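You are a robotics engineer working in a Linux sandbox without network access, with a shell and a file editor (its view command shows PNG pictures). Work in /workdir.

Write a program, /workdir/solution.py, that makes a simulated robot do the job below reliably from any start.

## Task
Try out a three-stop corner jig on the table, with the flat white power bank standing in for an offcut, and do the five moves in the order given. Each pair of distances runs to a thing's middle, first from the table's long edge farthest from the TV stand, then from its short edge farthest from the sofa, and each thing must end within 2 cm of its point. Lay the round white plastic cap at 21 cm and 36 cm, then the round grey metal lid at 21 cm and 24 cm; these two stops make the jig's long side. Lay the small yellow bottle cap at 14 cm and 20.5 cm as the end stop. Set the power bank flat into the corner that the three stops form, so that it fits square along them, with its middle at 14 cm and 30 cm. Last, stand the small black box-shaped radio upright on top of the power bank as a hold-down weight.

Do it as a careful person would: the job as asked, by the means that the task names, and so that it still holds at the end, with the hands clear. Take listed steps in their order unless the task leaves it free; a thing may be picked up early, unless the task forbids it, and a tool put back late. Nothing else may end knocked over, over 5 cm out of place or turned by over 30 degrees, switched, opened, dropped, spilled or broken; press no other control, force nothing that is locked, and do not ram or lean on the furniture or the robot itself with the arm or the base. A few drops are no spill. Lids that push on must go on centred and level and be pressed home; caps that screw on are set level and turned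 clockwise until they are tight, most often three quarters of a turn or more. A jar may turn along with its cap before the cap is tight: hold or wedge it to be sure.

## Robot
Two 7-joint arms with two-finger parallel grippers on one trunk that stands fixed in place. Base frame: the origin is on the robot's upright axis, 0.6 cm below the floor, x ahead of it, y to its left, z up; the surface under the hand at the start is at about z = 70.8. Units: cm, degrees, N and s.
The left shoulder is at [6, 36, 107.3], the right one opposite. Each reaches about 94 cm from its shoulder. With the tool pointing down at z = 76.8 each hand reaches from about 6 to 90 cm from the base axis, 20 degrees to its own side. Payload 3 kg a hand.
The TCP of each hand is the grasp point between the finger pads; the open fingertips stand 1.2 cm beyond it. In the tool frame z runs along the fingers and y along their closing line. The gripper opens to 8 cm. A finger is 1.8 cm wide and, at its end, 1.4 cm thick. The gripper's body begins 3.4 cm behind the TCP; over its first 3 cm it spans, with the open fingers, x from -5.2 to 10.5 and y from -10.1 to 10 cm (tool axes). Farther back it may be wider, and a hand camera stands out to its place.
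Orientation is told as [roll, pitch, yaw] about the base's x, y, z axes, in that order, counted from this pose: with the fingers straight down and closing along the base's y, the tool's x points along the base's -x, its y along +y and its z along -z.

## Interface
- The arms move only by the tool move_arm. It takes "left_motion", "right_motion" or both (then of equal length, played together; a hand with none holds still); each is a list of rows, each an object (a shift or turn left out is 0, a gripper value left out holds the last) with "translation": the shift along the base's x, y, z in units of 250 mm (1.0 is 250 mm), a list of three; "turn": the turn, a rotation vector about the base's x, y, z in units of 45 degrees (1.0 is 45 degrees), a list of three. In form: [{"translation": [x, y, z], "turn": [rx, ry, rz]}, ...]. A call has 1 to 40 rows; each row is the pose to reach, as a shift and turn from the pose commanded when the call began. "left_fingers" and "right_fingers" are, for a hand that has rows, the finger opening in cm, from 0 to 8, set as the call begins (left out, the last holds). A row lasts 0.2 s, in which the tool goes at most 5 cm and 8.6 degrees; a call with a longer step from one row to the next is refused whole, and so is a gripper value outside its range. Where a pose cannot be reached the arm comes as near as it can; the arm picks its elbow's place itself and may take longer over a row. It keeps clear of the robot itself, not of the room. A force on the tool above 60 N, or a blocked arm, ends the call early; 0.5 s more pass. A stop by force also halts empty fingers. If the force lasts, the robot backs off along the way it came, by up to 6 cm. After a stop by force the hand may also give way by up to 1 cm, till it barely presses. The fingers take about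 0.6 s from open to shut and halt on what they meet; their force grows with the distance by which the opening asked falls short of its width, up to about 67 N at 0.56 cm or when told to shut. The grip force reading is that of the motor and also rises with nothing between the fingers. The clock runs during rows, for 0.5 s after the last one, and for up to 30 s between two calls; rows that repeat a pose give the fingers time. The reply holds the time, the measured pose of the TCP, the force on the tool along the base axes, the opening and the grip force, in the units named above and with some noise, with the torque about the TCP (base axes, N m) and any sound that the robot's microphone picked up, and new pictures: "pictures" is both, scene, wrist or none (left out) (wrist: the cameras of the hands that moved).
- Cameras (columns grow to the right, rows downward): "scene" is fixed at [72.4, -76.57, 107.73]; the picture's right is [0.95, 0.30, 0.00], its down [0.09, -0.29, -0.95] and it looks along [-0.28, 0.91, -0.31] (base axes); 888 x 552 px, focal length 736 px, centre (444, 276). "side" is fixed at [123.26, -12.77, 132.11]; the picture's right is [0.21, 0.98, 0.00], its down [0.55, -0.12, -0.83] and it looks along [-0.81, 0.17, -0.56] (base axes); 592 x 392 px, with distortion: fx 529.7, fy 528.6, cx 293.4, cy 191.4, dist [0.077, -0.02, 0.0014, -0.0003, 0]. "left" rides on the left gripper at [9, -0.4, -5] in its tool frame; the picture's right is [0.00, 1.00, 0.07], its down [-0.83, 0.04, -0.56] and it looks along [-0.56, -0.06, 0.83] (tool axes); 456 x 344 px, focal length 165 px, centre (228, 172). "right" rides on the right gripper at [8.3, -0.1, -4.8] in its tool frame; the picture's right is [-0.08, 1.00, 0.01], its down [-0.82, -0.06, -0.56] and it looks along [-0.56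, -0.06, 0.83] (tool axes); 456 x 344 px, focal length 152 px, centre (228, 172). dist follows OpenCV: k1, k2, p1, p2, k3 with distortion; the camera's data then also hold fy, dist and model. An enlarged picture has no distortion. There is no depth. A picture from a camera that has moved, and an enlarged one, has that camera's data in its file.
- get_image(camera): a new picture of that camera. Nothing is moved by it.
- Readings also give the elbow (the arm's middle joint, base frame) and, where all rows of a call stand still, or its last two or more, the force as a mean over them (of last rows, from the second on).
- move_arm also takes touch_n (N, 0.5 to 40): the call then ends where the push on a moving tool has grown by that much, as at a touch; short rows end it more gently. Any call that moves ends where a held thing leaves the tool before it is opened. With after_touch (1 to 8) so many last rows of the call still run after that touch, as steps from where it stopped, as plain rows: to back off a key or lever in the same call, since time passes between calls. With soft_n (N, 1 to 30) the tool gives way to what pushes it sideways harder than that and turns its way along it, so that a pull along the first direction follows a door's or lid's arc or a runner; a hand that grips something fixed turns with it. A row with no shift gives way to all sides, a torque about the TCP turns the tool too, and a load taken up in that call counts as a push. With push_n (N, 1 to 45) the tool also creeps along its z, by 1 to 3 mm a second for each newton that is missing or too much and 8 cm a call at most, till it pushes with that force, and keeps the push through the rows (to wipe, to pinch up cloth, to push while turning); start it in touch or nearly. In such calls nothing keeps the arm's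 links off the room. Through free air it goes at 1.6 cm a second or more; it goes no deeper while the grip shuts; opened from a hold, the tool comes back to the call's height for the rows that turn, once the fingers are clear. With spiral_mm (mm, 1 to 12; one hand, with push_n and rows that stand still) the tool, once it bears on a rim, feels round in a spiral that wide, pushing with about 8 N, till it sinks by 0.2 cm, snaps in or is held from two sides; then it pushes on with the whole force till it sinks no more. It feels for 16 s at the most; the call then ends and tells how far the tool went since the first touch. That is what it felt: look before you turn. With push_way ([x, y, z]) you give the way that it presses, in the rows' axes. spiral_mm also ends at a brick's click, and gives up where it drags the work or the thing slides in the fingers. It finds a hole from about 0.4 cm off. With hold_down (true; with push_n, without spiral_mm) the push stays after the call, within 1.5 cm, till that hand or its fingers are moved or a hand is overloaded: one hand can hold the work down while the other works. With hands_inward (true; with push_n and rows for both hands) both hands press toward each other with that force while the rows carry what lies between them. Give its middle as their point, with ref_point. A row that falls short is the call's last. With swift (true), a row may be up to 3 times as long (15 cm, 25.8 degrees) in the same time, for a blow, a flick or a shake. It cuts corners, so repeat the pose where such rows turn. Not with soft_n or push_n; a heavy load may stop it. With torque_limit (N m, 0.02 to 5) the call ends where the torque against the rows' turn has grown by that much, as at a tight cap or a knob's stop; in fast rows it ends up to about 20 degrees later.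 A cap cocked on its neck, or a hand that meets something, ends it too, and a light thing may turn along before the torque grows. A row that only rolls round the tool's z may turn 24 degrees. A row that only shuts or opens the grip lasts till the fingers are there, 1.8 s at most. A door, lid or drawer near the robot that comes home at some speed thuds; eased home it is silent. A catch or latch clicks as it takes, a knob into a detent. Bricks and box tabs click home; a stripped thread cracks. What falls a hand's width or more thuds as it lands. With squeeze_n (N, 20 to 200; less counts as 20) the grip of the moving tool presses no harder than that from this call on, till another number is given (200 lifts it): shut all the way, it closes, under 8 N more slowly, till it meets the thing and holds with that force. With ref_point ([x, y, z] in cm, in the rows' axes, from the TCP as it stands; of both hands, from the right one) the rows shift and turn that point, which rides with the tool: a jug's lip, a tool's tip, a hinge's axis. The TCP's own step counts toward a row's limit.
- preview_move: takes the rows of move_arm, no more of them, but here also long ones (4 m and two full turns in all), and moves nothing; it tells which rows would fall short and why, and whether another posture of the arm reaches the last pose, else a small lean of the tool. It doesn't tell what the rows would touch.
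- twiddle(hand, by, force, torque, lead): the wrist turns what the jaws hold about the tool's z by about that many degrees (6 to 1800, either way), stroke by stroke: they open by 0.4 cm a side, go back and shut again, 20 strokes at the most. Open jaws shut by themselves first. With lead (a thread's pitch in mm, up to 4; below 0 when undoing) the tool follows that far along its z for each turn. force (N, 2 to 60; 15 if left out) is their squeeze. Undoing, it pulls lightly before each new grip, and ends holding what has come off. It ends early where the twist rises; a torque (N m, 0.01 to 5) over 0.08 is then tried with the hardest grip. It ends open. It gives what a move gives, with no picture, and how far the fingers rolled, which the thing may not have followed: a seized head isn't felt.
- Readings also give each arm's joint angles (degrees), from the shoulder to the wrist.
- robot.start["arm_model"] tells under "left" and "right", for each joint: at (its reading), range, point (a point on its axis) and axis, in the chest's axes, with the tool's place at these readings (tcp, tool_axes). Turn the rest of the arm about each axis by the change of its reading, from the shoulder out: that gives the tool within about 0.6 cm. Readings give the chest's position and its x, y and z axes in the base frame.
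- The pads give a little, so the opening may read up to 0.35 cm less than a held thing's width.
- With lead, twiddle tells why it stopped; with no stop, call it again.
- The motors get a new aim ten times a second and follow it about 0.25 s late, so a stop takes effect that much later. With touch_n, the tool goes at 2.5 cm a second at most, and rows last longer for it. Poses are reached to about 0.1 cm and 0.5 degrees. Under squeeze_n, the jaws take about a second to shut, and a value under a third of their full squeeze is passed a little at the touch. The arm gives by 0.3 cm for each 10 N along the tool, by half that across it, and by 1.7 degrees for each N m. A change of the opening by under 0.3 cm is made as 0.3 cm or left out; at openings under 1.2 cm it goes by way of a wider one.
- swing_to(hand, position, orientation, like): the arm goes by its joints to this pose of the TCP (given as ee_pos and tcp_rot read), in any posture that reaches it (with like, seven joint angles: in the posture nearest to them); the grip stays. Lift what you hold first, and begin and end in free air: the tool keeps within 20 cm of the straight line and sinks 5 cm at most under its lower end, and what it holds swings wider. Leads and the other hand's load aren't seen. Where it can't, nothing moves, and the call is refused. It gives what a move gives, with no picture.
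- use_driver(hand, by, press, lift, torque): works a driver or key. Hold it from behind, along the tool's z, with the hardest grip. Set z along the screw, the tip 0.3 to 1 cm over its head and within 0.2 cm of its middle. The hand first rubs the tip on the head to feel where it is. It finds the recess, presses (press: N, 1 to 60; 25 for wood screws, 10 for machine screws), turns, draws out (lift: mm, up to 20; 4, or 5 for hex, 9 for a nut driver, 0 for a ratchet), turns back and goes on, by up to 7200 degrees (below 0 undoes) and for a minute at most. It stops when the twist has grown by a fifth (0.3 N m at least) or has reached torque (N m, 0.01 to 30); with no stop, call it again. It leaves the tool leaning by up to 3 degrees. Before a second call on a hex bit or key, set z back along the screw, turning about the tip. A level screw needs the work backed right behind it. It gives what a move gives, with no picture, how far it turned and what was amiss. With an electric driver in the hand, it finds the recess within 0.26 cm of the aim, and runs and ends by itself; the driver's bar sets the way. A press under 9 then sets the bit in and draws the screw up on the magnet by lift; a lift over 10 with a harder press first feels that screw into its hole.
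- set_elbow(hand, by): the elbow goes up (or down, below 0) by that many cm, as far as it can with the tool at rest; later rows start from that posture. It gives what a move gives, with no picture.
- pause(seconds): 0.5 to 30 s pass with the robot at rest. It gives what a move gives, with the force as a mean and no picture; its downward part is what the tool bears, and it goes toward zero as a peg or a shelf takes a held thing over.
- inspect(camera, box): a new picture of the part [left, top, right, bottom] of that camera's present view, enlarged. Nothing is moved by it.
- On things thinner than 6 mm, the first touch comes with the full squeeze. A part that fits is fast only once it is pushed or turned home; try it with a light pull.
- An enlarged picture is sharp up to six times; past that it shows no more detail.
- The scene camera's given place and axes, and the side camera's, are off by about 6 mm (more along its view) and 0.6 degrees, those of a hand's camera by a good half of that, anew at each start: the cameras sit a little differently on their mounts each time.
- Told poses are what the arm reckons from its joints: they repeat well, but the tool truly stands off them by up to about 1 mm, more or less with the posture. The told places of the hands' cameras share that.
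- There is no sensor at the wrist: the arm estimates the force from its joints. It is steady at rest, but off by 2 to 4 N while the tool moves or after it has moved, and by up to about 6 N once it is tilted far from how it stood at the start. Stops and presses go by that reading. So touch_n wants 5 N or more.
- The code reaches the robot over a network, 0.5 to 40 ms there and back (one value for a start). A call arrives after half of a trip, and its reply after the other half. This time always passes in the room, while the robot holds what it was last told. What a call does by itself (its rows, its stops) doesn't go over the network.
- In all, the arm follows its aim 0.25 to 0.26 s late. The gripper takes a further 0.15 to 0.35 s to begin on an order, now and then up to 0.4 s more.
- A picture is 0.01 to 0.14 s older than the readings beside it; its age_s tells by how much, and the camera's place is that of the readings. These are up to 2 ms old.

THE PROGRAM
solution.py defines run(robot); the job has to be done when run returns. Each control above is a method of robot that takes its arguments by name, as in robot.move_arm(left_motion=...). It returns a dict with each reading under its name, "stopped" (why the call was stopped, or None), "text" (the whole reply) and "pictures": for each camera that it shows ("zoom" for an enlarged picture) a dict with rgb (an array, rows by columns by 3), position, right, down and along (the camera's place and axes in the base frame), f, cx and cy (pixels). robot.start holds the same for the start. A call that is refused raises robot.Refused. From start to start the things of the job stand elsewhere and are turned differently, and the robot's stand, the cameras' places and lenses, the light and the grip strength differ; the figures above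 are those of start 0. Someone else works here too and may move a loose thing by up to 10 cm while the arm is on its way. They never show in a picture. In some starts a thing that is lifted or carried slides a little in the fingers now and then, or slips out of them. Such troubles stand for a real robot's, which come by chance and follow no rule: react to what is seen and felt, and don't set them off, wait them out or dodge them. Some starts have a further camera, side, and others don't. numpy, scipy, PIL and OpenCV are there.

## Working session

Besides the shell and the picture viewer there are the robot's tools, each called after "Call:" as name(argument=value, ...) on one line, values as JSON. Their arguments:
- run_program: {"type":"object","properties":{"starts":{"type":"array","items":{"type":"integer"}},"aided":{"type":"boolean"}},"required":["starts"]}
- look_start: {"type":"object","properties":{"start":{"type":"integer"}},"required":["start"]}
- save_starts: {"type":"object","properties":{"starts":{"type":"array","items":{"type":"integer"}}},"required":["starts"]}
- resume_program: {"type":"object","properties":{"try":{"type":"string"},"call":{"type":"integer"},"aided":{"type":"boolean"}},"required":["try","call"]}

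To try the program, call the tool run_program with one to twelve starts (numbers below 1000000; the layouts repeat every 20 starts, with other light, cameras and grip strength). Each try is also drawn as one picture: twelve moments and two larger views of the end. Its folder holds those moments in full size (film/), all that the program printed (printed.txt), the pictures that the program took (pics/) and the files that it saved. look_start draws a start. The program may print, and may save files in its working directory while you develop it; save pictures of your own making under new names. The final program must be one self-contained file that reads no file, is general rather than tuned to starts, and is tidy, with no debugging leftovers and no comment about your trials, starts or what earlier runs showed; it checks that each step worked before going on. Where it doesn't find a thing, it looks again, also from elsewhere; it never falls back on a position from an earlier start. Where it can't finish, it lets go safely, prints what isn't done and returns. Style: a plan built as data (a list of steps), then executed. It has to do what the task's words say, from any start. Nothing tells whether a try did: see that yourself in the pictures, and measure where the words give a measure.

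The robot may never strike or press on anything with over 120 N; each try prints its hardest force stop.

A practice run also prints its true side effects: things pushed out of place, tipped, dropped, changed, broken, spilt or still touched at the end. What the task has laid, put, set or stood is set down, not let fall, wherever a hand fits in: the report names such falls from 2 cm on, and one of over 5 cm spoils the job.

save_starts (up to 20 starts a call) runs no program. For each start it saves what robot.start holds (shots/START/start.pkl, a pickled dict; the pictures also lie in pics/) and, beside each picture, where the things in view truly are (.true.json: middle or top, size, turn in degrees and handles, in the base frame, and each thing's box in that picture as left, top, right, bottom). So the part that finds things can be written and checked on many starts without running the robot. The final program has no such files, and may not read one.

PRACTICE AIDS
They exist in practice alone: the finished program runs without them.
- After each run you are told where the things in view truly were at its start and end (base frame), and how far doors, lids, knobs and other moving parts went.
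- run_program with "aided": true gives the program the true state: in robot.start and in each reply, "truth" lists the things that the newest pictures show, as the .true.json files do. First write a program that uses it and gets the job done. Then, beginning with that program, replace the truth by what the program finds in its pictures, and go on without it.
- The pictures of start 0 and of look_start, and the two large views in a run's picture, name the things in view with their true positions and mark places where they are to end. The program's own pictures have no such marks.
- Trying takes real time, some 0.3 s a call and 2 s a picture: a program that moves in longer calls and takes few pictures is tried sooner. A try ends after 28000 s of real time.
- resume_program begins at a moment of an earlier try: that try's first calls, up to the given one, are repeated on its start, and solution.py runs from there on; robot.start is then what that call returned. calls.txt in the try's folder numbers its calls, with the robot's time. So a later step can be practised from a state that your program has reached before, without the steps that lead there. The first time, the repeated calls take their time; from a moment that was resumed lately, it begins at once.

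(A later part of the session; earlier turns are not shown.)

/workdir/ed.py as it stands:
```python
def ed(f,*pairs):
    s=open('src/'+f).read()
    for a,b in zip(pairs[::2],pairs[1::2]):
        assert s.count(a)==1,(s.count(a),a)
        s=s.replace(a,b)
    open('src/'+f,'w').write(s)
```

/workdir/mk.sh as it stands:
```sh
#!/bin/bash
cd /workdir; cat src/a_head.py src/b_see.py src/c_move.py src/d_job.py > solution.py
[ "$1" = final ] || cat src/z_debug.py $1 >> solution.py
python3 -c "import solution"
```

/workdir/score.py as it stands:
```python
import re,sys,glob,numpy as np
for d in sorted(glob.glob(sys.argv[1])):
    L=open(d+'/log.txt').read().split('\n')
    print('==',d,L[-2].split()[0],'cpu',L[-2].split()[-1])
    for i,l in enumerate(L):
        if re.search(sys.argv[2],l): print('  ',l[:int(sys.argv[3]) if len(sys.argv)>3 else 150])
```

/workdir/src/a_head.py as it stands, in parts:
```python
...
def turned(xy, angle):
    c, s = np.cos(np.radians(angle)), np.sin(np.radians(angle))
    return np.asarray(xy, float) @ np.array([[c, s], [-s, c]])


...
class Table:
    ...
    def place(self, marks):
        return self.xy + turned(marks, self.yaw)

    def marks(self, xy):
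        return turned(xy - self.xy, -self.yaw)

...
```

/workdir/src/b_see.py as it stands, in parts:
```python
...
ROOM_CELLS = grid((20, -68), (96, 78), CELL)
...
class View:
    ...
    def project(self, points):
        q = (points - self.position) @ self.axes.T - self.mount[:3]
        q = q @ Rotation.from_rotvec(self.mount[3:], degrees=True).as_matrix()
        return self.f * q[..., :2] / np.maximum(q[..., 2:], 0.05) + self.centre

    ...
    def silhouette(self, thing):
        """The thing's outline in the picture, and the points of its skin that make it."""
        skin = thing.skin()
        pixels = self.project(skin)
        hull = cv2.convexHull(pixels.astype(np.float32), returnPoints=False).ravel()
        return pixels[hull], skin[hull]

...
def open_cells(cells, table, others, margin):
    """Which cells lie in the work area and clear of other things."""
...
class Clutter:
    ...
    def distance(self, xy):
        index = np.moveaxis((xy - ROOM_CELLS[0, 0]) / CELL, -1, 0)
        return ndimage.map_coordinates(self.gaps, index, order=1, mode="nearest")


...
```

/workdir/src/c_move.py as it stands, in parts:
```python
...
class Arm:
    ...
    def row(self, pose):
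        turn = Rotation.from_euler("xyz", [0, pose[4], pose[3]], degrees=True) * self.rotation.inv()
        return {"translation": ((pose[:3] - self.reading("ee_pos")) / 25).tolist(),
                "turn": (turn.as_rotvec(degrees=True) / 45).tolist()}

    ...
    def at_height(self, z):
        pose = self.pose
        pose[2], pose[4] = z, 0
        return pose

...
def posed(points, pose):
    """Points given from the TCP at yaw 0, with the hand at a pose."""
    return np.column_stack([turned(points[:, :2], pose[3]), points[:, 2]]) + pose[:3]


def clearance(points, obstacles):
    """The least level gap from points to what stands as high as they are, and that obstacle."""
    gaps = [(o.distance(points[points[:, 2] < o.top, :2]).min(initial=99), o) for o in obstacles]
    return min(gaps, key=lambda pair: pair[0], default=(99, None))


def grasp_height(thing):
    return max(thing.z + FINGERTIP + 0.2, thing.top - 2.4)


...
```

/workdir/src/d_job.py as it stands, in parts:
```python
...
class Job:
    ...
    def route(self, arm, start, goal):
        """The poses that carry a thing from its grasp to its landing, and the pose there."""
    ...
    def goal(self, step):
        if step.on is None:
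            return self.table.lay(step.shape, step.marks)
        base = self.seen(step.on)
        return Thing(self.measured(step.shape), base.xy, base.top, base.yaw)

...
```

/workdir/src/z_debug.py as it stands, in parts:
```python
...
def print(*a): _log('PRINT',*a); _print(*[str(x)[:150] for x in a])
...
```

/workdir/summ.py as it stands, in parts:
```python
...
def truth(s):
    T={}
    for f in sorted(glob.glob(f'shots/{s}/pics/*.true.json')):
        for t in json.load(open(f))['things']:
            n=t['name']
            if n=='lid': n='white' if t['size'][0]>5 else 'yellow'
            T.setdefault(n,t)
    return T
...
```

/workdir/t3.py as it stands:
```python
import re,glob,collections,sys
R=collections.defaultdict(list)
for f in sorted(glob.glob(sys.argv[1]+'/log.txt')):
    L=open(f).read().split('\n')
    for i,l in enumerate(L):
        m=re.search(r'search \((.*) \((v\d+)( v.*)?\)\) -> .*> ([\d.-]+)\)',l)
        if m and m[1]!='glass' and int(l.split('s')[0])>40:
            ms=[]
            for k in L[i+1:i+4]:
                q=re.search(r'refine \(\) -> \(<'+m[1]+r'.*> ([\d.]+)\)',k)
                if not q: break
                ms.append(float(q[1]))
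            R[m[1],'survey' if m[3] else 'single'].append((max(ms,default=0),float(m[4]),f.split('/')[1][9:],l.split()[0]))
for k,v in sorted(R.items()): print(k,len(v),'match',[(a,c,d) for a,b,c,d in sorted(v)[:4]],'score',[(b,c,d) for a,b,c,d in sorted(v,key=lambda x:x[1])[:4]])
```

```bash
cd /workdir && python3 score.py 'runs/013_start13' '>>|PRINT|TRUE|SOUND|offset_in' 170 | tail -130
```

```text
   255s #140 offset_in_jaws (right <yellow cap [55.62 -8.37] z70.74 y0.0>) -> [-0.06  0.03]
   264s #143    TRUE yellow [57.6, -30.0, 72.9] -41.0 1
   268s #144    TRUE yellow [57.7, -30.0, 71.5] -41.0 0
   275s #149 offset_in_jaws (right <yellow cap [ 57.64 -30.01] z70.74 y0.0>) -> [-0.11 -0.06]
   277s #151 >> advance ( <power bank [ 56.99 -20.5 ] z70.74 y93.6> (white cap grey lid yellow cap))
   277s #151 >> carry ( left <power bank [ 56.99 -20.5 ] z70.74 y93.6>)
   295s #160 offset_in_jaws (left <power bank [46.19 29.35] z70.74 y-84.2>) -> [-0.15  0.02]
   300s #162    TRUE power bank [46.2, 29.7, 71.6] 6.0 0
   305s #163    TRUE power bank [50.6, 0.8, 73.0] 4.0 0
   309s #164    TRUE power bank [55.9, -19.7, 73.0] 4.0 0
   313s #165    TRUE power bank [56.0, -19.8, 71.6] 4.0 0
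   313s #166 offset_in_jaws (left <power bank [ 56.99 -20.5 ] z70.74 y93.6>) -> [0.29 0.22]
   315s #167    TRUE power bank [56.9, -20.2, 72.5] 4.0 1
   318s #168    TRUE power bank [57.0, -20.2, 71.6] 4.0 0
   322s #171 >> advance ( <radio [ 57.14 -20.5 ] z72.26 y-86.3> (white cap grey lid yellow cap power bank))
   322s #171 >> carry ( left <radio [ 57.14 -20.5 ] z72.26 y-86.3>)
   333s #176 offset_in_jaws (left <radio [62.89 34.04] z70.74 y83.2>) -> [ 0.06 -0.01]
   344s #179    TRUE small radio [58.3, 6.6, 76.3] -90.0 0
   346s #180    TRUE small radio [56.3, -6.3, 76.3] -86.0 0
   349s #182 PRINT Placing the radio: the load doesn't come to rest at the height it should
   349s #182 >> recover ()
   350s #183    TRUE small radio [56.2, -6.2, 76.3] -86.0 1
   355s #186    TRUE small radio [56.3, -6.2, 76.3] -86.0 0
   356s #187 >> survey ()
   382s #205 >> advance ( <radio [ 57.   -20.24] z72.26 y-86.4> (white cap grey lid yellow cap power bank))
   382s #205 >> carry ( right <radio [ 57.   -20.24] z72.26 y-86.4>)
   400s #211 offset_in_jaws (right <radio [56.22 -6.26] z70.74 y-86.2>) -> [ 0.28 -0.02]
   407s #214    TRUE small radio [56.2, -7.1, 77.6] -87.0 0
   411s #215    TRUE small radio [56.3, -7.2, 76.3] -87.0 0
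   411s #216 offset_in_jaws (right <radio [ 57.   -20.24] z70.74 y-86.4>) -> [0.11 0.17]
   413s #217    TRUE small radio [57.0, -20.2, 78.8] -87.0 1
   416s #218    TRUE small radio [57.0, -20.2, 77.9] -87.0 0
   419s #221 >> survey ()
   439s #238 >> advance ( <power bank [ 56.99 -20.5 ] z70.74 y93.6> (white cap grey lid yellow cap))
   439s #238 >> advance ( <radio [55.59  1.46] z70.74 y93.6> (white cap grey lid yellow cap power bank))
   439s #238 >> carry ( right <radio [55.59  1.46] z70.74 y93.6>)
   460s #244 offset_in_jaws (right <radio [ 56.99 -20.19] z72.26 y-87.1>) -> [0.31 0.02]
   471s #247    TRUE small radio [55.6, 1.5, 79.2] -86.0 1
   476s #248    TRUE small radio [55.8, 1.5, 76.8] -86.0 1
   478s #249    TRUE small radio [55.6, 1.5, 76.3] -86.0 0
   481s #252 >> advance ( <power bank [ 56.99 -20.5 ] z70.74 y93.6> (white cap grey lid yellow cap))
   481s #252 >> carry ( right <power bank [ 56.99 -20.5 ] z70.74 y93.6>)
   496s #260 offset_in_jaws (right <power bank [ 56.9  -19.93] z70.74 y-86.3>) -> [ 0.13 -0.22]
   502s #263    TRUE power bank [56.1, -20.4, 73.0] 4.0 1
   506s #264    TRUE power bank [56.0, -20.3, 71.6] 4.0 0
   506s #265 offset_in_jaws (right <power bank [ 56.99 -20.5 ] z70.74 y93.6>) -> [-0.57 -0.11]
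   507s #266    TRUE power bank [57.1, -20.2, 72.5] 4.0 1
   510s #267    TRUE power bank [57.1, -20.2, 71.6] 4.0 0
   514s #270 >> advance ( <power bank [ 56.99 -20.5 ] z70.74 y93.6> (white cap grey lid yellow cap))
   514s #270 >> carry ( right <power bank [ 56.99 -20.5 ] z70.74 y93.6>)
   527s #276 offset_in_jaws (right <power bank [ 57.02 -19.88] z70.74 y-86.1>) -> [ 0.09 -0.13]
   533s #279    TRUE power bank [56.1, -20.3, 73.1] 4.0 0
   536s #280    TRUE power bank [56.0, -20.3, 71.6] 4.0 0
   536s #281 offset_in_jaws (right <power bank [ 56.99 -20.5 ] z70.74 y93.6>) -> [-0.54 -0.16]
   538s #282    TRUE power bank [57.1, -20.2, 72.6] 3.0 0
   541s #283    TRUE power bank [57.0, -20.2, 71.6] 3.0 0
   544s #286 >> advance ( <power bank [ 56.99 -20.5 ] z70.74 y93.6> (white cap grey lid yellow cap))
   544s #286 >> carry ( right <power bank [ 56.99 -20.5 ] z70.74 y93.6>)
   558s #292 offset_in_jaws (right <power bank [ 56.99 -19.82] z70.74 y-86.5>) -> [ 0.13 -0.08]
   563s #295    TRUE power bank [56.1, -20.4, 73.0] 3.0 1
   567s #296    TRUE power bank [56.1, -20.4, 71.6] 4.0 0
   567s #297 offset_in_jaws (right <power bank [ 56.99 -20.5 ] z70.74 y93.6>) -> [-0.67 -0.14]
   568s #298    TRUE power bank [57.0, -20.2, 72.6] 3.0 0
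   571s #299    TRUE power bank [57.1, -20.2, 71.6] 3.0 0
   575s #302 >> advance ( <power bank [ 56.99 -20.5 ] z70.74 y93.6> (white cap grey lid yellow cap))
   575s #302 >> carry ( right <power bank [ 56.99 -20.5 ] z70.74 y93.6>)
   588s #308 offset_in_jaws (right <power bank [ 57.02 -19.82] z70.74 y-86.7>) -> [ 0.2  -0.23]
   594s #311    TRUE power bank [56.1, -20.4, 73.0] 4.0 1
   598s #312    TRUE power bank [56.1, -20.5, 71.6] 4.0 0
   598s #313 offset_in_jaws (right <power bank [ 56.99 -20.5 ] z70.74 y93.6>) -> [-0.63  0.15]
   599s #314    TRUE power bank [57.1, -20.2, 72.6] 4.0 0
   602s #315    TRUE power bank [57.0, -20.2, 71.6] 4.0 0
   606s #318 >> advance ( <power bank [ 56.99 -20.5 ] z70.74 y93.6> (white cap grey lid yellow cap))
   606s #318 >> carry ( right <power bank [ 56.99 -20.5 ] z70.74 y93.6>)
   619s #324 offset_in_jaws (right <power bank [ 56.97 -19.92] z70.74 y-86.0>) -> [0.29 0.18]
   625s #327    TRUE power bank [56.1, -20.3, 73.0] 4.0 1
   629s #328    TRUE power bank [56.1, -20.3, 71.6] 4.0 0
   629s #329 offset_in_jaws (right <power bank [ 56.99 -20.5 ] z70.74 y93.6>) -> [-0.6   0.12]
   630s #330    TRUE power bank [57.0, -20.2, 72.6] 4.0 1
   633s #331    TRUE power bank [57.0, -20.2, 71.6] 4.0 0
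   637s #334 >> advance ( <radio [ 57.   -20.41] z72.26 y-86.0> (white cap grey lid yellow cap power bank))
   637s #334 >> carry ( right <radio [ 57.   -20.41] z72.26 y-86.0>)
   646s #339 offset_in_jaws (right <radio [55.59  1.42] z70.74 y-85.9>) -> [ 0.21 -0.02]
   655s #342    TRUE small radio [56.2, -5.6, 76.3] -86.0 0
   657s #344 PRINT Placing the radio: the load doesn't come to rest at the height it should
   657s #344 >> recover ()
   664s #349 >> survey ()
   686s #366 >> advance ( <radio [ 57.03 -20.16] z72.26 y-86.0> (white cap grey lid yellow cap power bank))
   686s #366 >> carry ( right <radio [ 57.03 -20.16] z72.26 y-86.0>)
   704s #372 offset_in_jaws (right <radio [56.17 -5.63] z70.74 y-86.0>) -> [0.16 0.01]
   712s #375    TRUE small radio [56.3, -7.1, 77.6] -86.0 0
   715s #376    TRUE small radio [56.3, -7.1, 76.3] -86.0 0
   715s #377 offset_in_jaws (right <radio [ 57.03 -20.16] z70.74 y-86.0>) -> [ 0.13 -0.19]
   718s #378    TRUE small radio [57.1, -20.1, 78.8] -86.0 0
   720s #379    TRUE small radio [57.1, -20.0, 77.9] -86.0 0
   724s #382 >> survey ()
   745s #399 >> advance ( <power bank [ 56.99 -20.5 ] z70.74 y93.6> (white cap grey lid yellow cap))
   745s #399 >> advance ( <radio [55.59  1.46] z70.74 y93.6> (white cap grey lid yellow cap power bank))
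   745s #399 >> carry ( right <radio [55.59  1.46] z70.74 y93.6>)
   764s #405 offset_in_jaws (right <radio [ 57.05 -20.02] z72.26 y-86.6>) -> [ 0.21 -0.11]
   775s #408    TRUE small radio [55.6, 1.5, 79.3] -86.0 0
   780s #409    TRUE small radio [55.7, 1.5, 76.8] -86.0 1
   782s #410    TRUE small radio [55.7, 1.5, 76.3] -86.0 0
   785s #413 >> advance ( <power bank [ 56.99 -20.5 ] z70.74 y93.6> (white cap grey lid yellow cap))
   785s #413 >> carry ( right <power bank [ 56.99 -20.5 ] z70.74 y93.6>)
   800s #421 offset_in_jaws (right <power bank [ 56.94 -19.86] z70.74 y-86.1>) -> [ 0.12 -0.19]
   806s #424    TRUE power bank [56.0, -20.4, 73.0] 3.0 1
   810s #425    TRUE power bank [56.1, -20.4, 71.6] 3.0 0
   810s #426    TRUE power bank [56.1, -20.4, 71.6] 3.0 1
   810s #426 offset_in_jaws (right <power bank [ 56.99 -20.5 ] z70.74 y93.6>) -> [-0.59 -0.17]
   811s #427    TRUE power bank [57.0, -20.2, 72.5] 3.0 1
   814s #428    TRUE power bank [57.0, -20.2, 71.6] 3.0 0
   818s #431 >> advance ( <radio [ 57.01 -19.91] z72.26 y-86.6> (white cap grey lid yellow cap power bank))
   818s #431 >> carry ( right <radio [ 57.01 -19.91] z72.26 y-86.6>)
   828s #436 offset_in_jaws (right <radio [55.65  1.36] z70.74 y-86.2>) -> [ 0.17 -0.03]
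   836s #439    TRUE small radio [56.2, -5.2, 76.3] -89.0 0
   838s #441 PRINT Placing the radio: the load doesn't come to rest at the height it should
   838s #441 >> recover ()
   845s #446 >> survey ()
   867s #463 >> advance ( <radio [ 57.05 -20.24] z72.26 y-86.2> (white cap grey lid yellow cap power bank))
   867s #463 >> carry ( right <radio [ 57.05 -20.24] z72.26 y-86.2>)
   888s #469 offset_in_jaws (right <radio [56.2  -5.27] z70.74 y-88.4>) -> [ 0.27 -0.12]
   896s #472    TRUE small radio [56.2, -7.2, 77.7] -86.0 1
   899s #473    TRUE small radio [56.2, -7.2, 76.3] -86.0 1
   899s #474 offset_in_jaws (right <radio [ 57.05 -20.24] z70.74 y-86.2>) -> [ 0.11 -0.07]
   901s #475    TRUE small radio [57.1, -20.2, 78.8] -86.0 0
   904s #476    TRUE small radio [57.1, -20.2, 77.9] -86.0 1
   906s #477    TRUE small radio [57.1, -20.2, 77.9] -86.0 0
   908s #479 >> survey ()
   927s #496 >> recover ()
```

```bash
cd /workdir && ./mk.sh final && awk 'length>100{print FILENAME": "FNR": "length": "$0}' src/[a-d]_*.py; python3 -m pyflakes solution.py 2>&1 | head; python3 -m pycodestyle --max-line-length=100 solution.py 2>&1 | head; wc -l solution.py; grep -n -B3 -A1 '^# -----' solution.py | head -60; cat summ.py; ls runs/013_start7
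```

```text
src/b_see.py: 158: 102:         moves = (1, 0, 0), (0, 1, 0), np.radians(at_height(turned(points[:, :2] - subject.xy, 90), 0))
src/b_see.py: 185: 101:                     cv2.fillConvexPoly(hidden, view.silhouette(other)[0].round().astype(np.int32), 1)
src/b_see.py: 220: 101:     edges = np.array([(0, b) for b in np.arange(3.0, 100)] + [(a, 0) for a in np.arange(3, 27, 0.4)])
src/b_see.py: 282: 102:         taken &= (table.marks(ROOM_CELLS) > 3).all(axis=-1) & open_cells(ROOM_CELLS, table, things, 1)
src/c_move.py: 49: 101:         """Go through poses, by `step` cm and `turn` degrees a row. Gives why it stopped, or None."""
src/c_move.py: 178: 105:         runs = np.concatenate([[0], np.cumsum(np.linalg.norm(np.diff(corners, axis=0) * scale, axis=1))])
src/c_move.py: 184: 102:             needed = np.where(obstacle.distance(swept) < margin, obstacle.top + 0.9 - points[:, 2], 0)
src/c_move.py: 192: 105:     margins = [np.clip(min(clearance(posed(points, pose), [obstacle])[0] for pose in (start, end)) - 0.2,
src/c_move.py: 196: 103:     for lane, lead, yaw in product(range(5, 26, 4), (-0.15, 0, 0.3), np.linspace(start[3], end[3], 3)):
src/d_job.py: 252: 101:         return min((replace(goal, xy=goal.xy + shift, z=self.table.z) for shift in shifts), key=cost)
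src/d_job.py: 339: 103:             hands = [posed(hand, [*spot.xy, grasp_height(spot), spot.yaw + turn]) for turn in (0, 180)]
python3.13: No module named pyflakes
python3.13: No module named pycodestyle
1110 solution.py
13-from scipy.spatial.transform import Rotation
14-
15-
16:# ---------------------------------------------------------------- the job
17-
--
78-    """Something did not go as planned; the message says what."""
79-
80-
81:# ---------------------------------------------------------------- geometry
82-
--
172-    return (points, turned(sides[i] / lengths[i, None], -90), *values)
173-
174-
175:# ---------------------------------------------------------------- seeing
176-
--
478-    return glasses
479-
480-
481:# ---------------------------------------------------------------- moving
482-
--
681-    return min(routes, key=lambda pair: pair[0])[1]
682-
683-
684:# ---------------------------------------------------------------- working
685-
import json,pickle,glob,numpy as np,sys
def truth(s):
    T={}
    for f in sorted(glob.glob(f'shots/{s}/pics/*.true.json')):
        for t in json.load(open(f))['things']:
            n=t['name']
            if n=='lid': n='white' if t['size'][0]>5 else 'yellow'
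            T.setdefault(n,t)
    return T
if __name__=='__main__':
  for s in map(int,sys.argv[1:]):
    T=truth(s); st=pickle.load(open(f'shots/{s}/start.pkl','rb'))
    t=T['table'];a=np.radians(t['yaw']);u=np.array([np.cos(a),np.sin(a)]);v=np.array([-u[1],u[0]])
    c=np.array(t['top'][:2])+u*t['size'][0]/2-v*t['size'][1]/2
    print('==',s,t,'corner',c.round(1),list(st['pictures']),st['left_ee_pos'],st['right_ee_pos'],st['pictures']['scene']['position'],st['pictures']['scene']['along'])
    for n,t in T.items():
        if n!='table': print('   ',n,t.get('centre'),t.get('size'),t.get('yaw'),t.get('tilt'))
calls.txt
film
film.png
log.txt
pics
printed.txt
solution.py
views.pkl
```

```bash
cd /workdir && cat > e.py <<'E'
from ed import ed
ed('b_see.py',
'''        moves = (1, 0, 0), (0, 1, 0), np.radians(at_height(turned(points[:, :2] - subject.xy, 90), 0))
        rate = [((view.project(points + 0.01 * np.array(m)) - pixels) * normals).sum(axis=1) / 0.01
                for m in moves]
''','''        spin = np.radians(at_height(turned(points[:, :2] - subject.xy, 90), 0))
        rate = [((view.project(points + 0.01 * move) - pixels) * normals).sum(axis=1) / 0.01
                for move in (*np.eye(3)[:2], spin)]
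''',
'''                    cv2.fillConvexPoly(hidden, view.silhouette(other)[0].round().astype(np.int32), 1)
''','''                    outline = view.silhouette(other)[0]
                    cv2.fillConvexPoly(hidden, outline.round().astype(np.int32), 1)
''',
'''    edges = np.array([(0, b) for b in np.arange(3.0, 100)] + [(a, 0) for a in np.arange(3, 27, 0.4)])
''','''    edges = np.array([(0, b) for b in range(3, 100)] + [(a, 0) for a in np.arange(3, 27, 0.4)])
''',
'''        taken &= (table.marks(ROOM_CELLS) > 3).all(axis=-1) & open_cells(ROOM_CELLS, table, things, 1)
''','''        taken &= open_cells(ROOM_CELLS, table, things, 1)
        taken &= (table.marks(ROOM_CELLS) > 3).all(axis=-1)
''')
ed('c_move.py',
'''        """Go through poses, by `step` cm and `turn` degrees a row. Gives why it stopped, or None."""
''','''        """Go through poses, by `step` cm and `turn` degrees a row; give why it stopped, if so."""
''',
'''        runs = np.concatenate([[0], np.cumsum(np.linalg.norm(np.diff(corners, axis=0) * scale, axis=1))])
''','''        legs = np.linalg.norm(np.diff(corners, axis=0) * scale, axis=1)
        runs = np.concatenate([[0], np.cumsum(legs)])
''',
'''            needed = np.where(obstacle.distance(swept) < margin, obstacle.top + 0.9 - points[:, 2], 0)
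''','''            needed = (obstacle.distance(swept) < margin) * (obstacle.top + 0.9 - points[:, 2])
''',
'''    margins = [np.clip(min(clearance(posed(points, pose), [obstacle])[0] for pose in (start, end)) - 0.2,
                       0.2, 1.5) for obstacle in obstacles]
''','''    at_ends = np.concatenate([posed(points, start), posed(points, end)])
    margins = [np.clip(clearance(at_ends, [obstacle])[0] - 0.2, 0.2, 1.5) for obstacle in obstacles]
''',
'''    for lane, lead, yaw in product(range(5, 26, 4), (-0.15, 0, 0.3), np.linspace(start[3], end[3], 3)):
        for tail in (0.6, 1.0):
            vias = [(*table.place((lane, first + share * (last - first))), 0, turn, 0)
                    for share, turn in ((lead, (start[3] + yaw) / 2), (tail, yaw))]
            routes.append(route([start, *vias, end]))
''','''    yaws = np.linspace(start[3], end[3], 3)
    for lane, lead, yaw, tail in product(range(5, 26, 4), (-0.15, 0, 0.3), yaws, (0.6, 1.0)):
        vias = [(*table.place((lane, first + share * (last - first))), 0, turn, 0)
                for share, turn in ((lead, (start[3] + yaw) / 2), (tail, yaw))]
        routes.append(route([start, *vias, end]))
''')
ed('d_job.py',
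'''        return min((replace(goal, xy=goal.xy + shift, z=self.table.z) for shift in shifts), key=cost)
''','''        spots = [replace(goal, xy=goal.xy + shift, z=self.table.z) for shift in shifts]
        return min(spots, key=cost)
''',
'''            hands = [posed(hand, [*spot.xy, grasp_height(spot), spot.yaw + turn]) for turn in (0, 180)]
''','''            hands = [posed(hand, [*spot.xy, grasp_height(spot), spot.yaw + turn])
                     for turn in (0, 180)]
''')
E
python3 e.py && ./mk.sh && awk 'length>100{print FILENAME": "FNR": "length": "$0}' src/[a-d]_*.py; cp -r src src_v2
```

```text
(no output)
```

Call:
run_program(starts=[100,101,102,103,104,105,106,107,108,109])

```text
start 100: the program ran to its end; ended at 485 s after 255 calls; force stops 0; side effects: none; picture: runs/014_start100/film.png
truly, at the start (base frame, cm): lid middle [66.1, -6.2, 72.3], turned -150.0 degrees; table top [87.9, 4.9, 70.8], turned -93.0 degrees; small tin lid middle [51.8, -3.0, 71.5], turned -50.0 degrees; lid middle [56.3, -11.5, 71.6], turned -60.0 degrees; power bank middle [67.1, 18.7, 71.6], turned -3.0 degrees; small radio middle [54.8, 41.9, 76.3], turned -147.0 degrees; sponge middle [75.0, -17.4, 72.4]; dimpled glass middle [83.1, -9.9, 75.1], turned -78.0 degrees; dish cloth middle [84.6, -39.9, 70.9], its own corners [[67.9, -54.6, 70.9], [98.2, -56.5, 70.9], [100.6, -26.2, 70.9], [70.4, -24.3, 70.9]], 100% lying open; dimpled glass middle [79.3, 1.8, 75.1], turned -119.0 degrees; teaspoon middle [89.9, -23.6, 71.5], turned -4.0 degrees; dimpled glass middle [93.7, -10.0, 75.1], turned -78.0 degrees
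truly, at the end (base frame, cm): lid middle [62.1, -19.8, 72.3], turned -151.0 degrees; table top [87.9, 4.9, 70.8], turned -93.0 degrees; small tin lid middle [61.3, -31.9, 71.5], turned -50.0 degrees; lid middle [54.3, -34.7, 71.6], turned -60.0 degrees; power bank middle [54.7, -25.4, 71.6], turned -3.0 degrees; small radio middle [55.0, -25.3, 77.9], turned 87.0 degrees
Placing the power bank: the left hand was stopped on its way down
Placing the radio: the load doesn't come to rest at the height it should

start 101: the program ran to its end; ended at 455 s after 237 calls; force stops 0; side effects: none; picture: runs/014_start101/film.png
truly, at the start (base frame, cm): lid middle [64.3, -3.1, 71.9], turned -75.0 degrees; table top [86.9, 6.3, 70.4], turned -95.0 degrees; small tin lid middle [51.7, -0.9, 71.1], turned -109.0 degrees; lid middle [53.3, -9.4, 71.1], turned -101.0 degrees; power bank middle [59.6, 24.1, 71.2], turned -19.0 degrees; small radio middle [45.3, 23.4, 75.9], turned -64.0 degrees; sponge middle [73.4, -16.3, 72.0]; dimpled glass middle [82.0, 2.5, 74.7], turned -105.0 degrees
truly, at the end (base frame, cm): lid middle [60.3, -17.3, 71.9], turned -75.0 degrees; table top [86.9, 6.3, 70.4], turned -95.0 degrees; small tin lid middle [59.0, -29.3, 71.1], turned -108.0 degrees; lid middle [52.1, -32.1, 71.1], turned -107.0 degrees; power bank middle [52.8, -22.7, 71.2], turned -5.0 degrees; small radio middle [52.9, -22.9, 77.5], turned -95.0 degrees
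Placing the radio: the load doesn't come to rest at the height it should

start 102: the program ran to its end; ended at 345 s after 181 calls; force stops 0; side effects: none; picture: runs/014_start102/film.png
truly, at the start (base frame, cm): lid middle [59.0, -6.7, 71.7], turned -45.0 degrees; table top [81.5, 7.3, 70.2], turned -89.0 degrees; small tin lid middle [47.6, -3.6, 70.9], turned -95.0 degrees; lid middle [52.0, -13.9, 71.0], turned -134.0 degrees; power bank middle [59.4, 6.8, 71.0], turned 12.0 degrees; small radio middle [55.7, 24.8, 75.7], turned 56.0 degrees; dimpled glass middle [74.8, 2.2, 74.5], turned -83.0 degrees; tray middle [83.2, 23.2, 71.3], turned -89.0 degrees; sponge middle [69.4, -17.9, 71.8]; dimpled glass middle [85.8, 2.8, 74.5], turned 177.0 degrees; dish cloth middle [81.8, -37.7, 70.3], its own corners [[66.3, -53.6, 70.3], [96.6, -53.1, 70.3], [96.6, -22.7, 70.3], [66.4, -23.2, 70.3]], 100% lying open; dimpled glass middle [78.0, -9.1, 74.5], turned -72.0 degrees; dimpled glass middle [88.4, -7.1, 74.5], turned -74.0 degrees
truly, at the end (base frame, cm): lid middle [57.5, -19.3, 71.7], turned -90.0 degrees; table top [81.5, 7.3, 70.2], turned -89.0 degrees; small tin lid middle [57.9, -31.4, 70.9], turned -95.0 degrees; lid middle [51.1, -34.9, 71.0], turned -120.0 degrees; power bank middle [50.9, -25.6, 71.0], turned 1.0 degrees; small radio middle [51.0, -25.5, 77.3], turned -88.0 degrees

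start 103: the program ran to its end; ended at 369 s after 192 calls; force stops 0; side effects: none; picture: runs/014_start103/film.png
truly, at the start (base frame, cm): lid middle [55.8, 1.3, 71.3], turned -134.0 degrees; table top [77.6, 15.0, 69.8], turned -88.0 degrees; small tin lid middle [42.3, 3.9, 70.5], turned -110.0 degrees; lid middle [47.4, -6.2, 70.5], turned -53.0 degrees; power bank middle [48.0, 36.1, 70.6], turned 10.0 degrees; small radio middle [45.7, 14.2, 75.3], turned -113.0 degrees; sponge middle [67.5, -9.8, 71.4]; dimpled glass middle [69.8, 10.8, 74.0], turned -80.0 degrees; dimpled glass middle [70.8, -0.2, 74.0], turned -92.0 degrees; dish cloth middle [77.9, -29.9, 69.9], its own corners [[62.5, -45.9, 69.9], [92.8, -45.3, 69.9], [92.8, -14.9, 69.9], [62.5, -15.5, 69.9]], 100% lying open; teaspoon middle [81.9, -13.2, 70.5], turned 1.0 degrees; dimpled glass middle [82.5, -3.2, 74.0], turned -129.0 degrees; dimpled glass middle [80.9, 10.2, 74.0], turned -166.0 degrees
truly, at the end (base frame, cm): lid middle [53.8, -11.8, 71.3], turned -149.0 degrees; table top [77.6, 15.0, 69.8], turned -88.0 degrees; small tin lid middle [54.2, -23.7, 70.5], turned -110.0 degrees; lid middle [47.4, -27.4, 70.5], turned -53.0 degrees; power bank middle [47.1, -17.9, 70.6], turned 1.0 degrees; small radio middle [47.1, -17.8, 76.9], turned -89.0 degrees

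start 104: the program ran to its end; ended at 403 s after 212 calls; force stops 0; side effects: none; picture: runs/014_start104/film.png
truly, at the start (base frame, cm): lid middle [59.4, -9.4, 71.3], turned -44.0 degrees; table top [81.4, 0.2, 69.8], turned -95.0 degrees; small tin lid middle [46.5, -8.1, 70.5], turned -52.0 degrees; lid middle [49.5, -16.2, 70.5], turned -50.0 degrees; power bank middle [61.4, 20.8, 70.6], turned -10.0 degrees; small radio middle [52.2, 6.5, 75.3], turned 107.0 degrees; dimpled glass middle [73.5, -4.7, 74.1], turned -133.0 degrees; sponge middle [68.3, -23.2, 71.4]; dimpled glass middle [75.3, -15.4, 74.1], turned -90.0 degrees; tray middle [85.0, 15.7, 70.8], turned -96.0 degrees; dimpled glass middle [86.9, -4.9, 74.1], turned -155.0 degrees; dish cloth middle [76.2, -44.5, 69.9], its own corners [[58.9, -58.5, 69.9], [89.1, -61.6, 69.9], [92.8, -31.4, 69.9], [62.7, -28.3, 69.9]], 100% lying open; dimpled glass middle [86.5, -14.9, 74.1], turned -80.0 degrees; teaspoon middle [82.2, -28.4, 70.5], turned -6.0 degrees
truly, at the end (base frame, cm): lid middle [54.5, -23.4, 71.3], turned -21.0 degrees; table top [81.4, 0.2, 69.8], turned -95.0 degrees; small tin lid middle [53.3, -35.5, 70.5], turned -53.0 degrees; lid middle [46.2, -38.2, 70.5], turned -79.0 degrees; power bank middle [47.1, -28.8, 70.6], turned -6.0 degrees; small radio middle [47.1, -28.8, 76.9], turned 84.0 degrees
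Placing the power bank: the load doesn't come to rest at the height it should

start 105: the program ran to its end; ended at 399 s after 215 calls; force stops 0; side effects: none; picture: runs/014_start105/film.png
truly, at the start (base frame, cm): lid middle [64.3, -4.0, 71.5], turned -148.0 degrees; table top [85.6, 9.3, 70.0], turned -91.0 degrees; small tin lid middle [49.6, -0.3, 70.7], turned -134.0 degrees; lid middle [55.7, -9.2, 70.7], turned -140.0 degrees; power bank middle [62.2, 15.0, 70.8], turned 1.0 degrees; small radio middle [52.0, 46.8, 75.5], turned 70.0 degrees; dimpled glass middle [76.2, 5.0, 74.2], turned -139.0 degrees; sponge middle [74.1, -13.9, 71.6]; dimpled glass middle [80.5, -4.6, 74.2], turned -77.0 degrees; dimpled glass middle [87.6, 5.0, 74.2], turned -123.0 degrees
truly, at the end (base frame, cm): lid middle [60.7, -16.4, 71.5], turned -118.0 degrees; table top [85.6, 9.3, 70.0], turned -91.0 degrees; small tin lid middle [60.4, -28.5, 70.7], turned -131.0 degrees; lid middle [53.7, -31.7, 70.7], turned -166.0 degrees; power bank middle [53.7, -22.3, 70.8], turned -1.0 degrees; small radio middle [53.8, -22.3, 77.1], turned -91.0 degrees
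Placing the radio: the load doesn't come to rest at the height it should

start 106: the program ran to its end; ended at 346 s after 181 calls; force stops 0; side effects: none; picture: runs/014_start106/film.png
truly, at the start (base frame, cm): lid middle [56.5, -2.3, 71.4], turned -67.0 degrees; table top [79.5, 11.0, 69.9], turned -90.0 degrees; small tin lid middle [43.8, 1.6, 70.6], turned -44.0 degrees; lid middle [47.8, -9.5, 70.6], turned -49.0 degrees; power bank middle [37.3, 28.7, 70.7], turned 1.0 degrees; small radio middle [49.3, 40.9, 75.4], turned 24.0 degrees; sponge middle [68.7, -13.5, 71.5]; dimpled glass middle [70.4, -3.5, 74.1], turned -38.0 degrees; dimpled glass middle [74.0, 7.4, 74.1], turned -102.0 degrees; dish cloth middle [78.6, -34.0, 69.9], its own corners [[62.7, -49.5, 70.0], [93.0, -49.7, 70.0], [93.8, -19.3, 70.0], [63.6, -19.1, 70.0]], 100% lying open; teaspoon middle [83.0, -17.3, 70.6], turned -1.0 degrees; dimpled glass middle [85.4, -5.3, 74.1], turned -79.0 degrees
truly, at the end (base frame, cm): lid middle [55.0, -14.9, 71.4], turned -97.0 degrees; table top [79.5, 11.0, 69.9], turned -90.0 degrees; small tin lid middle [55.1, -27.1, 70.6], turned -42.0 degrees; lid middle [48.3, -30.4, 70.6], turned -49.0 degrees; power bank middle [48.0, -21.0, 70.7], turned 0.0 degrees; small radio middle [48.1, -21.1, 77.0], turned -89.0 degrees

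start 107: the program ran to its end; ended at 566 s after 312 calls; force stops 0; side effects: none; picture: runs/014_start107/film.png
truly, at the start (base frame, cm): lid middle [56.8, -6.9, 71.3], turned -34.0 degrees; table top [79.7, 6.7, 69.8], turned -91.0 degrees; small tin lid middle [44.2, -4.2, 70.5], turned -62.0 degrees; lid middle [49.6, -12.5, 70.6], turned -41.0 degrees; power bank middle [45.3, 8.3, 70.6], turned -4.0 degrees; small radio middle [53.4, 34.3, 75.3], turned -51.0 degrees; dimpled glass middle [69.8, 3.1, 74.1], turned -135.0 degrees; dish cloth middle [78.4, -38.3, 69.9], its own corners [[62.4, -53.7, 69.9], [92.7, -54.2, 70.0], [93.8, -23.8, 69.9], [63.5, -23.3, 69.9]], 100% lying open; sponge middle [68.7, -17.8, 71.5]; tray middle [82.0, 22.5, 70.9], turned -91.0 degrees; dimpled glass middle [72.0, -7.9, 74.1], turned -55.0 degrees; dimpled glass middle [85.7, 2.1, 74.1], turned -151.0 degrees; teaspoon middle [82.9, -21.7, 70.5], turned -2.0 degrees
truly, at the end (base frame, cm): lid middle [54.9, -19.3, 71.3], turned 4.0 degrees; table top [79.7, 6.7, 69.8], turned -91.0 degrees; small tin lid middle [54.8, -31.1, 70.5], turned -62.0 degrees; lid middle [47.9, -34.6, 70.6], turned -65.0 degrees; power bank middle [47.9, -25.2, 70.6], turned 0.0 degrees; small radio middle [47.9, -25.5, 76.9], turned -91.0 degrees
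Placing the yellow cap: stopped in row 18 (right hand): the held thing left the tool; the commanded pose is now the measured one
Placing the power bank: stopped in row 11 (right hand): the held thing left the tool; the commanded pose is now the measured one
Placing the radio: the load doesn't come to rest at the height it should
Placing the radio: the load doesn't come to rest at the height it should

start 108: the program ran to its end; ended at 379 s after 206 calls; force stops 0; side effects: none; picture: runs/014_start108/film.png
truly, at the start (base frame, cm): lid middle [58.0, -8.4, 71.7], turned -38.0 degrees; table top [80.6, 4.9, 70.2], turned -92.0 degrees; small tin lid middle [45.2, -5.7, 70.9], turned -145.0 degrees; lid middle [47.6, -13.8, 70.9], turned -101.0 degrees; power bank middle [43.3, 11.7, 71.0], turned 12.0 degrees; small radio middle [43.5, 28.5, 75.7], turned 169.0 degrees; sponge middle [69.0, -19.3, 71.8]; dimpled glass middle [73.1, -9.4, 74.4], turned -106.0 degrees; dimpled glass middle [76.0, 0.8, 74.4], turned -102.0 degrees; dish cloth middle [78.2, -40.1, 70.2], its own corners [[61.9, -55.1, 70.3], [92.1, -56.3, 70.3], [93.9, -25.9, 70.3], [63.7, -24.7, 70.3]], 100% lying open
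truly, at the end (base frame, cm): lid middle [55.2, -20.3, 71.7], turned -37.0 degrees; table top [80.6, 4.9, 70.2], turned -92.0 degrees; small tin lid middle [54.9, -32.6, 70.9], turned -145.0 degrees; lid middle [47.9, -35.5, 70.9], turned -101.0 degrees; power bank middle [48.2, -26.0, 71.0], turned -2.0 degrees; small radio middle [48.3, -26.0, 77.3], turned -91.0 degrees
Placing the power bank: the power bank isn't where it was thought to be

start 109: the program ran to its end; ended at 569 s after 307 calls; force stops 0; side effects: none; picture: runs/014_start109/film.png
truly, at the start (base frame, cm): lid middle [64.6, -4.1, 71.4], turned -79.0 degrees; table top [87.8, 4.7, 69.9], turned -96.0 degrees; small tin lid middle [50.7, -1.9, 70.6], turned -142.0 degrees; lid middle [55.4, -12.6, 70.6], turned -50.0 degrees; power bank middle [55.3, 25.1, 70.7], turned -16.0 degrees; small radio middle [60.8, 43.4, 75.4], turned -151.0 degrees; sponge middle [73.9, -16.5, 71.5]; dimpled glass middle [78.0, 1.1, 74.1], turned -95.0 degrees; dish cloth middle [82.1, -39.9, 69.9], its own corners [[64.7, -53.7, 70.0], [94.7, -57.2, 70.0], [98.8, -27.0, 70.0], [68.7, -23.6, 70.0]], 100% lying open; dimpled glass middle [82.2, -9.9, 74.1], turned -81.0 degrees; tray middle [91.5, 20.2, 70.9], turned -97.0 degrees; teaspoon middle [88.2, -23.9, 70.6], turned -7.0 degrees
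truly, at the end (base frame, cm): lid middle [60.7, -18.3, 71.4], turned -125.0 degrees; table top [87.8, 4.7, 69.9], turned -96.0 degrees; small tin lid middle [59.2, -30.5, 70.6], turned -148.0 degrees; lid middle [52.2, -33.1, 70.6], turned -42.0 degrees; power bank middle [53.1, -23.6, 70.7], turned 174.0 degrees; small radio middle [53.2, -23.5, 77.0], turned 84.0 degrees
Placing the white cap: the load doesn't come to rest at the height it should
Placing the grey lid: stopped in row 5 (right hand): the held thing left the tool; the commanded pose is now the measured one
Placing the power bank: stopped in row 5 (left hand): the held thing left the tool; the commanded pose is now the measured one
Placing the power bank: the power bank isn't where it was thought to be
```

```bash
cd /workdir && ls runs/014_start100 runs/014_start100/film | head -40; cat > chk.py <<'E'
import sys,numpy as np
from summ import truth
# lines: start  white x y z  lid x y z  yellow x y z  bank x y z yaw  radio x y z
for l in sys.stdin:
    a=list(map(float,l.split()))
    if not a: continue
    s=int(a[0]); t=truth(s%20)['table']; y=np.radians(t['yaw']); u=np.array([np.cos(y),np.sin(y)]); v=np.array([-u[1],u[0]])
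    c=np.array(t['top'][:2])+u*t['size'][0]/2-v*t['size'][1]/2
    P=[a[1:4],a[4:7],a[7:10],a[10:13],a[14:17]]
    e=[np.linalg.norm(np.array(p[:2])-(c+m[0]*v-m[1]*u)) for p,m in zip(P,[(21,36),(21,24),(14,20.5),(14,30)])]
    print(s,'off',np.round(e,1),'bank twist',round((a[13]-t['yaw'])%180-90),'radio-bank',round(np.linalg.norm(np.subtract(P[4],P[3])[:2]),1),'heights',np.round([p[2]-t['top'][2] for p in P],1))
E
python3 chk.py <<'E'
100 62.1 -19.8 72.3 61.3 -31.9 71.5 54.3 -34.7 71.6 54.7 -25.4 71.6 -3 55.0 -25.3 77.9
101 60.3 -17.3 71.9 59.0 -29.3 71.1 52.1 -32.1 71.1 52.8 -22.7 71.2 -5 52.9 -22.9 77.5
102 57.5 -19.3 71.7 57.9 -31.4 70.9 51.1 -34.9 71.0 50.9 -25.6 71.0 1 51.0 -25.5 77.3
103 53.8 -11.8 71.3 54.2 -23.7 70.5 47.4 -27.4 70.5 47.1 -17.9 70.6 1 47.1 -17.8 76.9
104 54.5 -23.4 71.3 53.3 -35.5 70.5 46.2 -38.2 70.5 47.1 -28.8 70.6 -6 47.1 -28.8 76.9
105 60.7 -16.4 71.5 60.4 -28.5 70.7 53.7 -31.7 70.7 53.7 -22.3 70.8 -1 53.8 -22.3 77.1
106 55.0 -14.9 71.4 55.1 -27.1 70.6 48.3 -30.4 70.6 48.0 -21.0 70.7 0 48.1 -21.1 77.0
107 54.9 -19.3 71.3 54.8 -31.1 70.5 47.9 -34.6 70.6 47.9 -25.2 70.6 0 47.9 -25.5 76.9
108 55.2 -20.3 71.7 54.9 -32.6 70.9 47.9 -35.5 70.9 48.2 -26.0 71.0 -2 48.3 -26.0 77.3
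109 60.7 -18.3 71.4 59.2 -30.5 70.6 52.2 -33.1 70.6 53.1 -23.6 70.7 174 53.2 -23.5 77.0
E
python3 t3.py 'runs/014*' | tail -20
```

```text
runs/014_start100:
calls.txt
film
film.png
log.txt
pics
printed.txt
solution.py
views.pkl

runs/014_start100/film:
00_0s.png
01_29s.png
02_50s.png
03_77s.png
04_106s.png
05_143s.png
06_169s.png
07_216s.png
08_268s.png
09_339s.png
10_399s.png
11_485s.png
100 off [0.  0.2 0.2 0.1] bank twist 0 radio-bank 0.3 heights [1.5 0.7 0.8 0.8 7.1]
101 off [0.2 0.2 0.3 0.2] bank twist 0 radio-bank 0.2 heights [1.5 0.7 0.7 0.8 7.1]
102 off [0.1 0.3 0.4 0.5] bank twist 0 radio-bank 0.1 heights [1.5 0.7 0.8 0.8 7.1]
103 off [0.2 0.3 0.3 0.3] bank twist -1 radio-bank 0.1 heights [1.5 0.7 0.7 0.8 7.1]
104 off [0.3 0.4 0.3 0.2] bank twist -1 radio-bank 0.0 heights [1.5 0.7 0.7 0.8 7.1]
105 off [0.1 0.2 0.3 0.2] bank twist 0 radio-bank 0.1 heights [1.5 0.7 0.7 0.8 7.1]
106 off [0.1 0.1 0.3 0. ] bank twist 0 radio-bank 0.1 heights [1.5 0.7 0.7 0.8 7.1]
107 off [0.4 0.3 0.5 0.5] bank twist 1 radio-bank 0.3 heights [1.5 0.7 0.8 0.8 7.1]
108 off [0.1 0.3 0.3 0.2] bank twist 0 radio-bank 0.1 heights [1.5 0.7 0.7 0.8 7.1]
109 off [0.4 0.3 0.3 0.4] bank twist 0 radio-bank 0.1 heights [1.5 0.7 0.7 0.8 7.1]
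('grey lid', 'single') 44 match [(0.56, '101', '284s'), (0.6, '103', '231s'), (0.61, '103', '302s'), (0.62, '102', '194s')] score [(0.35, '103', '155s'), (0.41, '103', '231s'), (0.43, '100', '155s'), (0.43, '106', '156s')]
('grey lid', 'survey') 34 match [(0.49, '105', '391s'), (0.5, '101', '446s'), (0.5, '105', '333s'), (0.5, '101', '385s')] score [(0.21, '101', '446s'), (0.22, '102', '336s'), (0.22, '105', '391s'), (0.23, '103', '360s')]
('power bank', 'single') 30 match [(0.32, '109', '423s'), (0.4, '108', '245s'), (0.72, '109', '351s'), (0.72, '109', '408s')] score [(0.07, '109', '423s'), (0.12, '108', '245s'), (0.48, '109', '351s'), (0.5, '109', '408s')]
('power bank', 'survey') 34 match [(0.58, '109', '560s'), (0.58, '109', '446s'), (0.59, '102', '336s'), (0.59, '109', '398s')] score [(0.25, '101', '446s'), (0.26, '106', '336s'), (0.27, '102', '336s'), (0.28, '105', '391s')]
('radio', 'single') 29 match [(0.69, '106', '276s'), (0.73, '101', '333s'), (0.77, '108', '317s'), (0.77, '107', '379s')] score [(0.92, '106', '276s'), (0.98, '101', '333s'), (1.03, '104', '238s'), (1.04, '108', '351s')]
('radio', 'survey') 44 match [(0, '107', '557s'), (0, '109', '560s'), (0, '105', '391s'), (0, '108', '371s')] score [(0.62, '101', '446s'), (0.63, '107', '557s'), (0.63, '109', '560s'), (0.65, '105', '391s')]
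('white cap', 'single') 40 match [(0.57, '108', '152s'), (0.58, '109', '119s'), (0.6, '108', '119s'), (0.63, '106', '120s')] score [(0.51, '108', '119s'), (0.53, '109', '119s'), (0.54, '109', '308s'), (0.55, '103', '194s')]
('white cap', 'survey') 34 match [(0.6, '103', '105s'), (0.62, '109', '560s'), (0.63, '108', '371s'), (0.63, '108', '106s')] score [(0.31, '108', '371s'), (0.34, '109', '560s'), (0.38, '103', '360s'), (0.41, '105', '333s')]
('yellow cap', 'single') 41 match [(0.76, '109', '496s'), (0.76, '105', '269s'), (0.77, '101', '284s'), (0.78, '104', '335s')] score [(0.92, '108', '313s'), (1.01, '104', '335s'), (1.02, '109', '496s'), (1.04, '105', '269s')]
('yellow cap', 'survey') 34 match [(0.74, '105', '333s'), (0.74, '107', '436s'), (0.74, '107', '499s'), (0.74, '101', '385s')] score [(0.47, '107', '557s'), (0.5, '105', '391s'), (0.5, '108', '371s'), (0.5, '109', '560s')]
```

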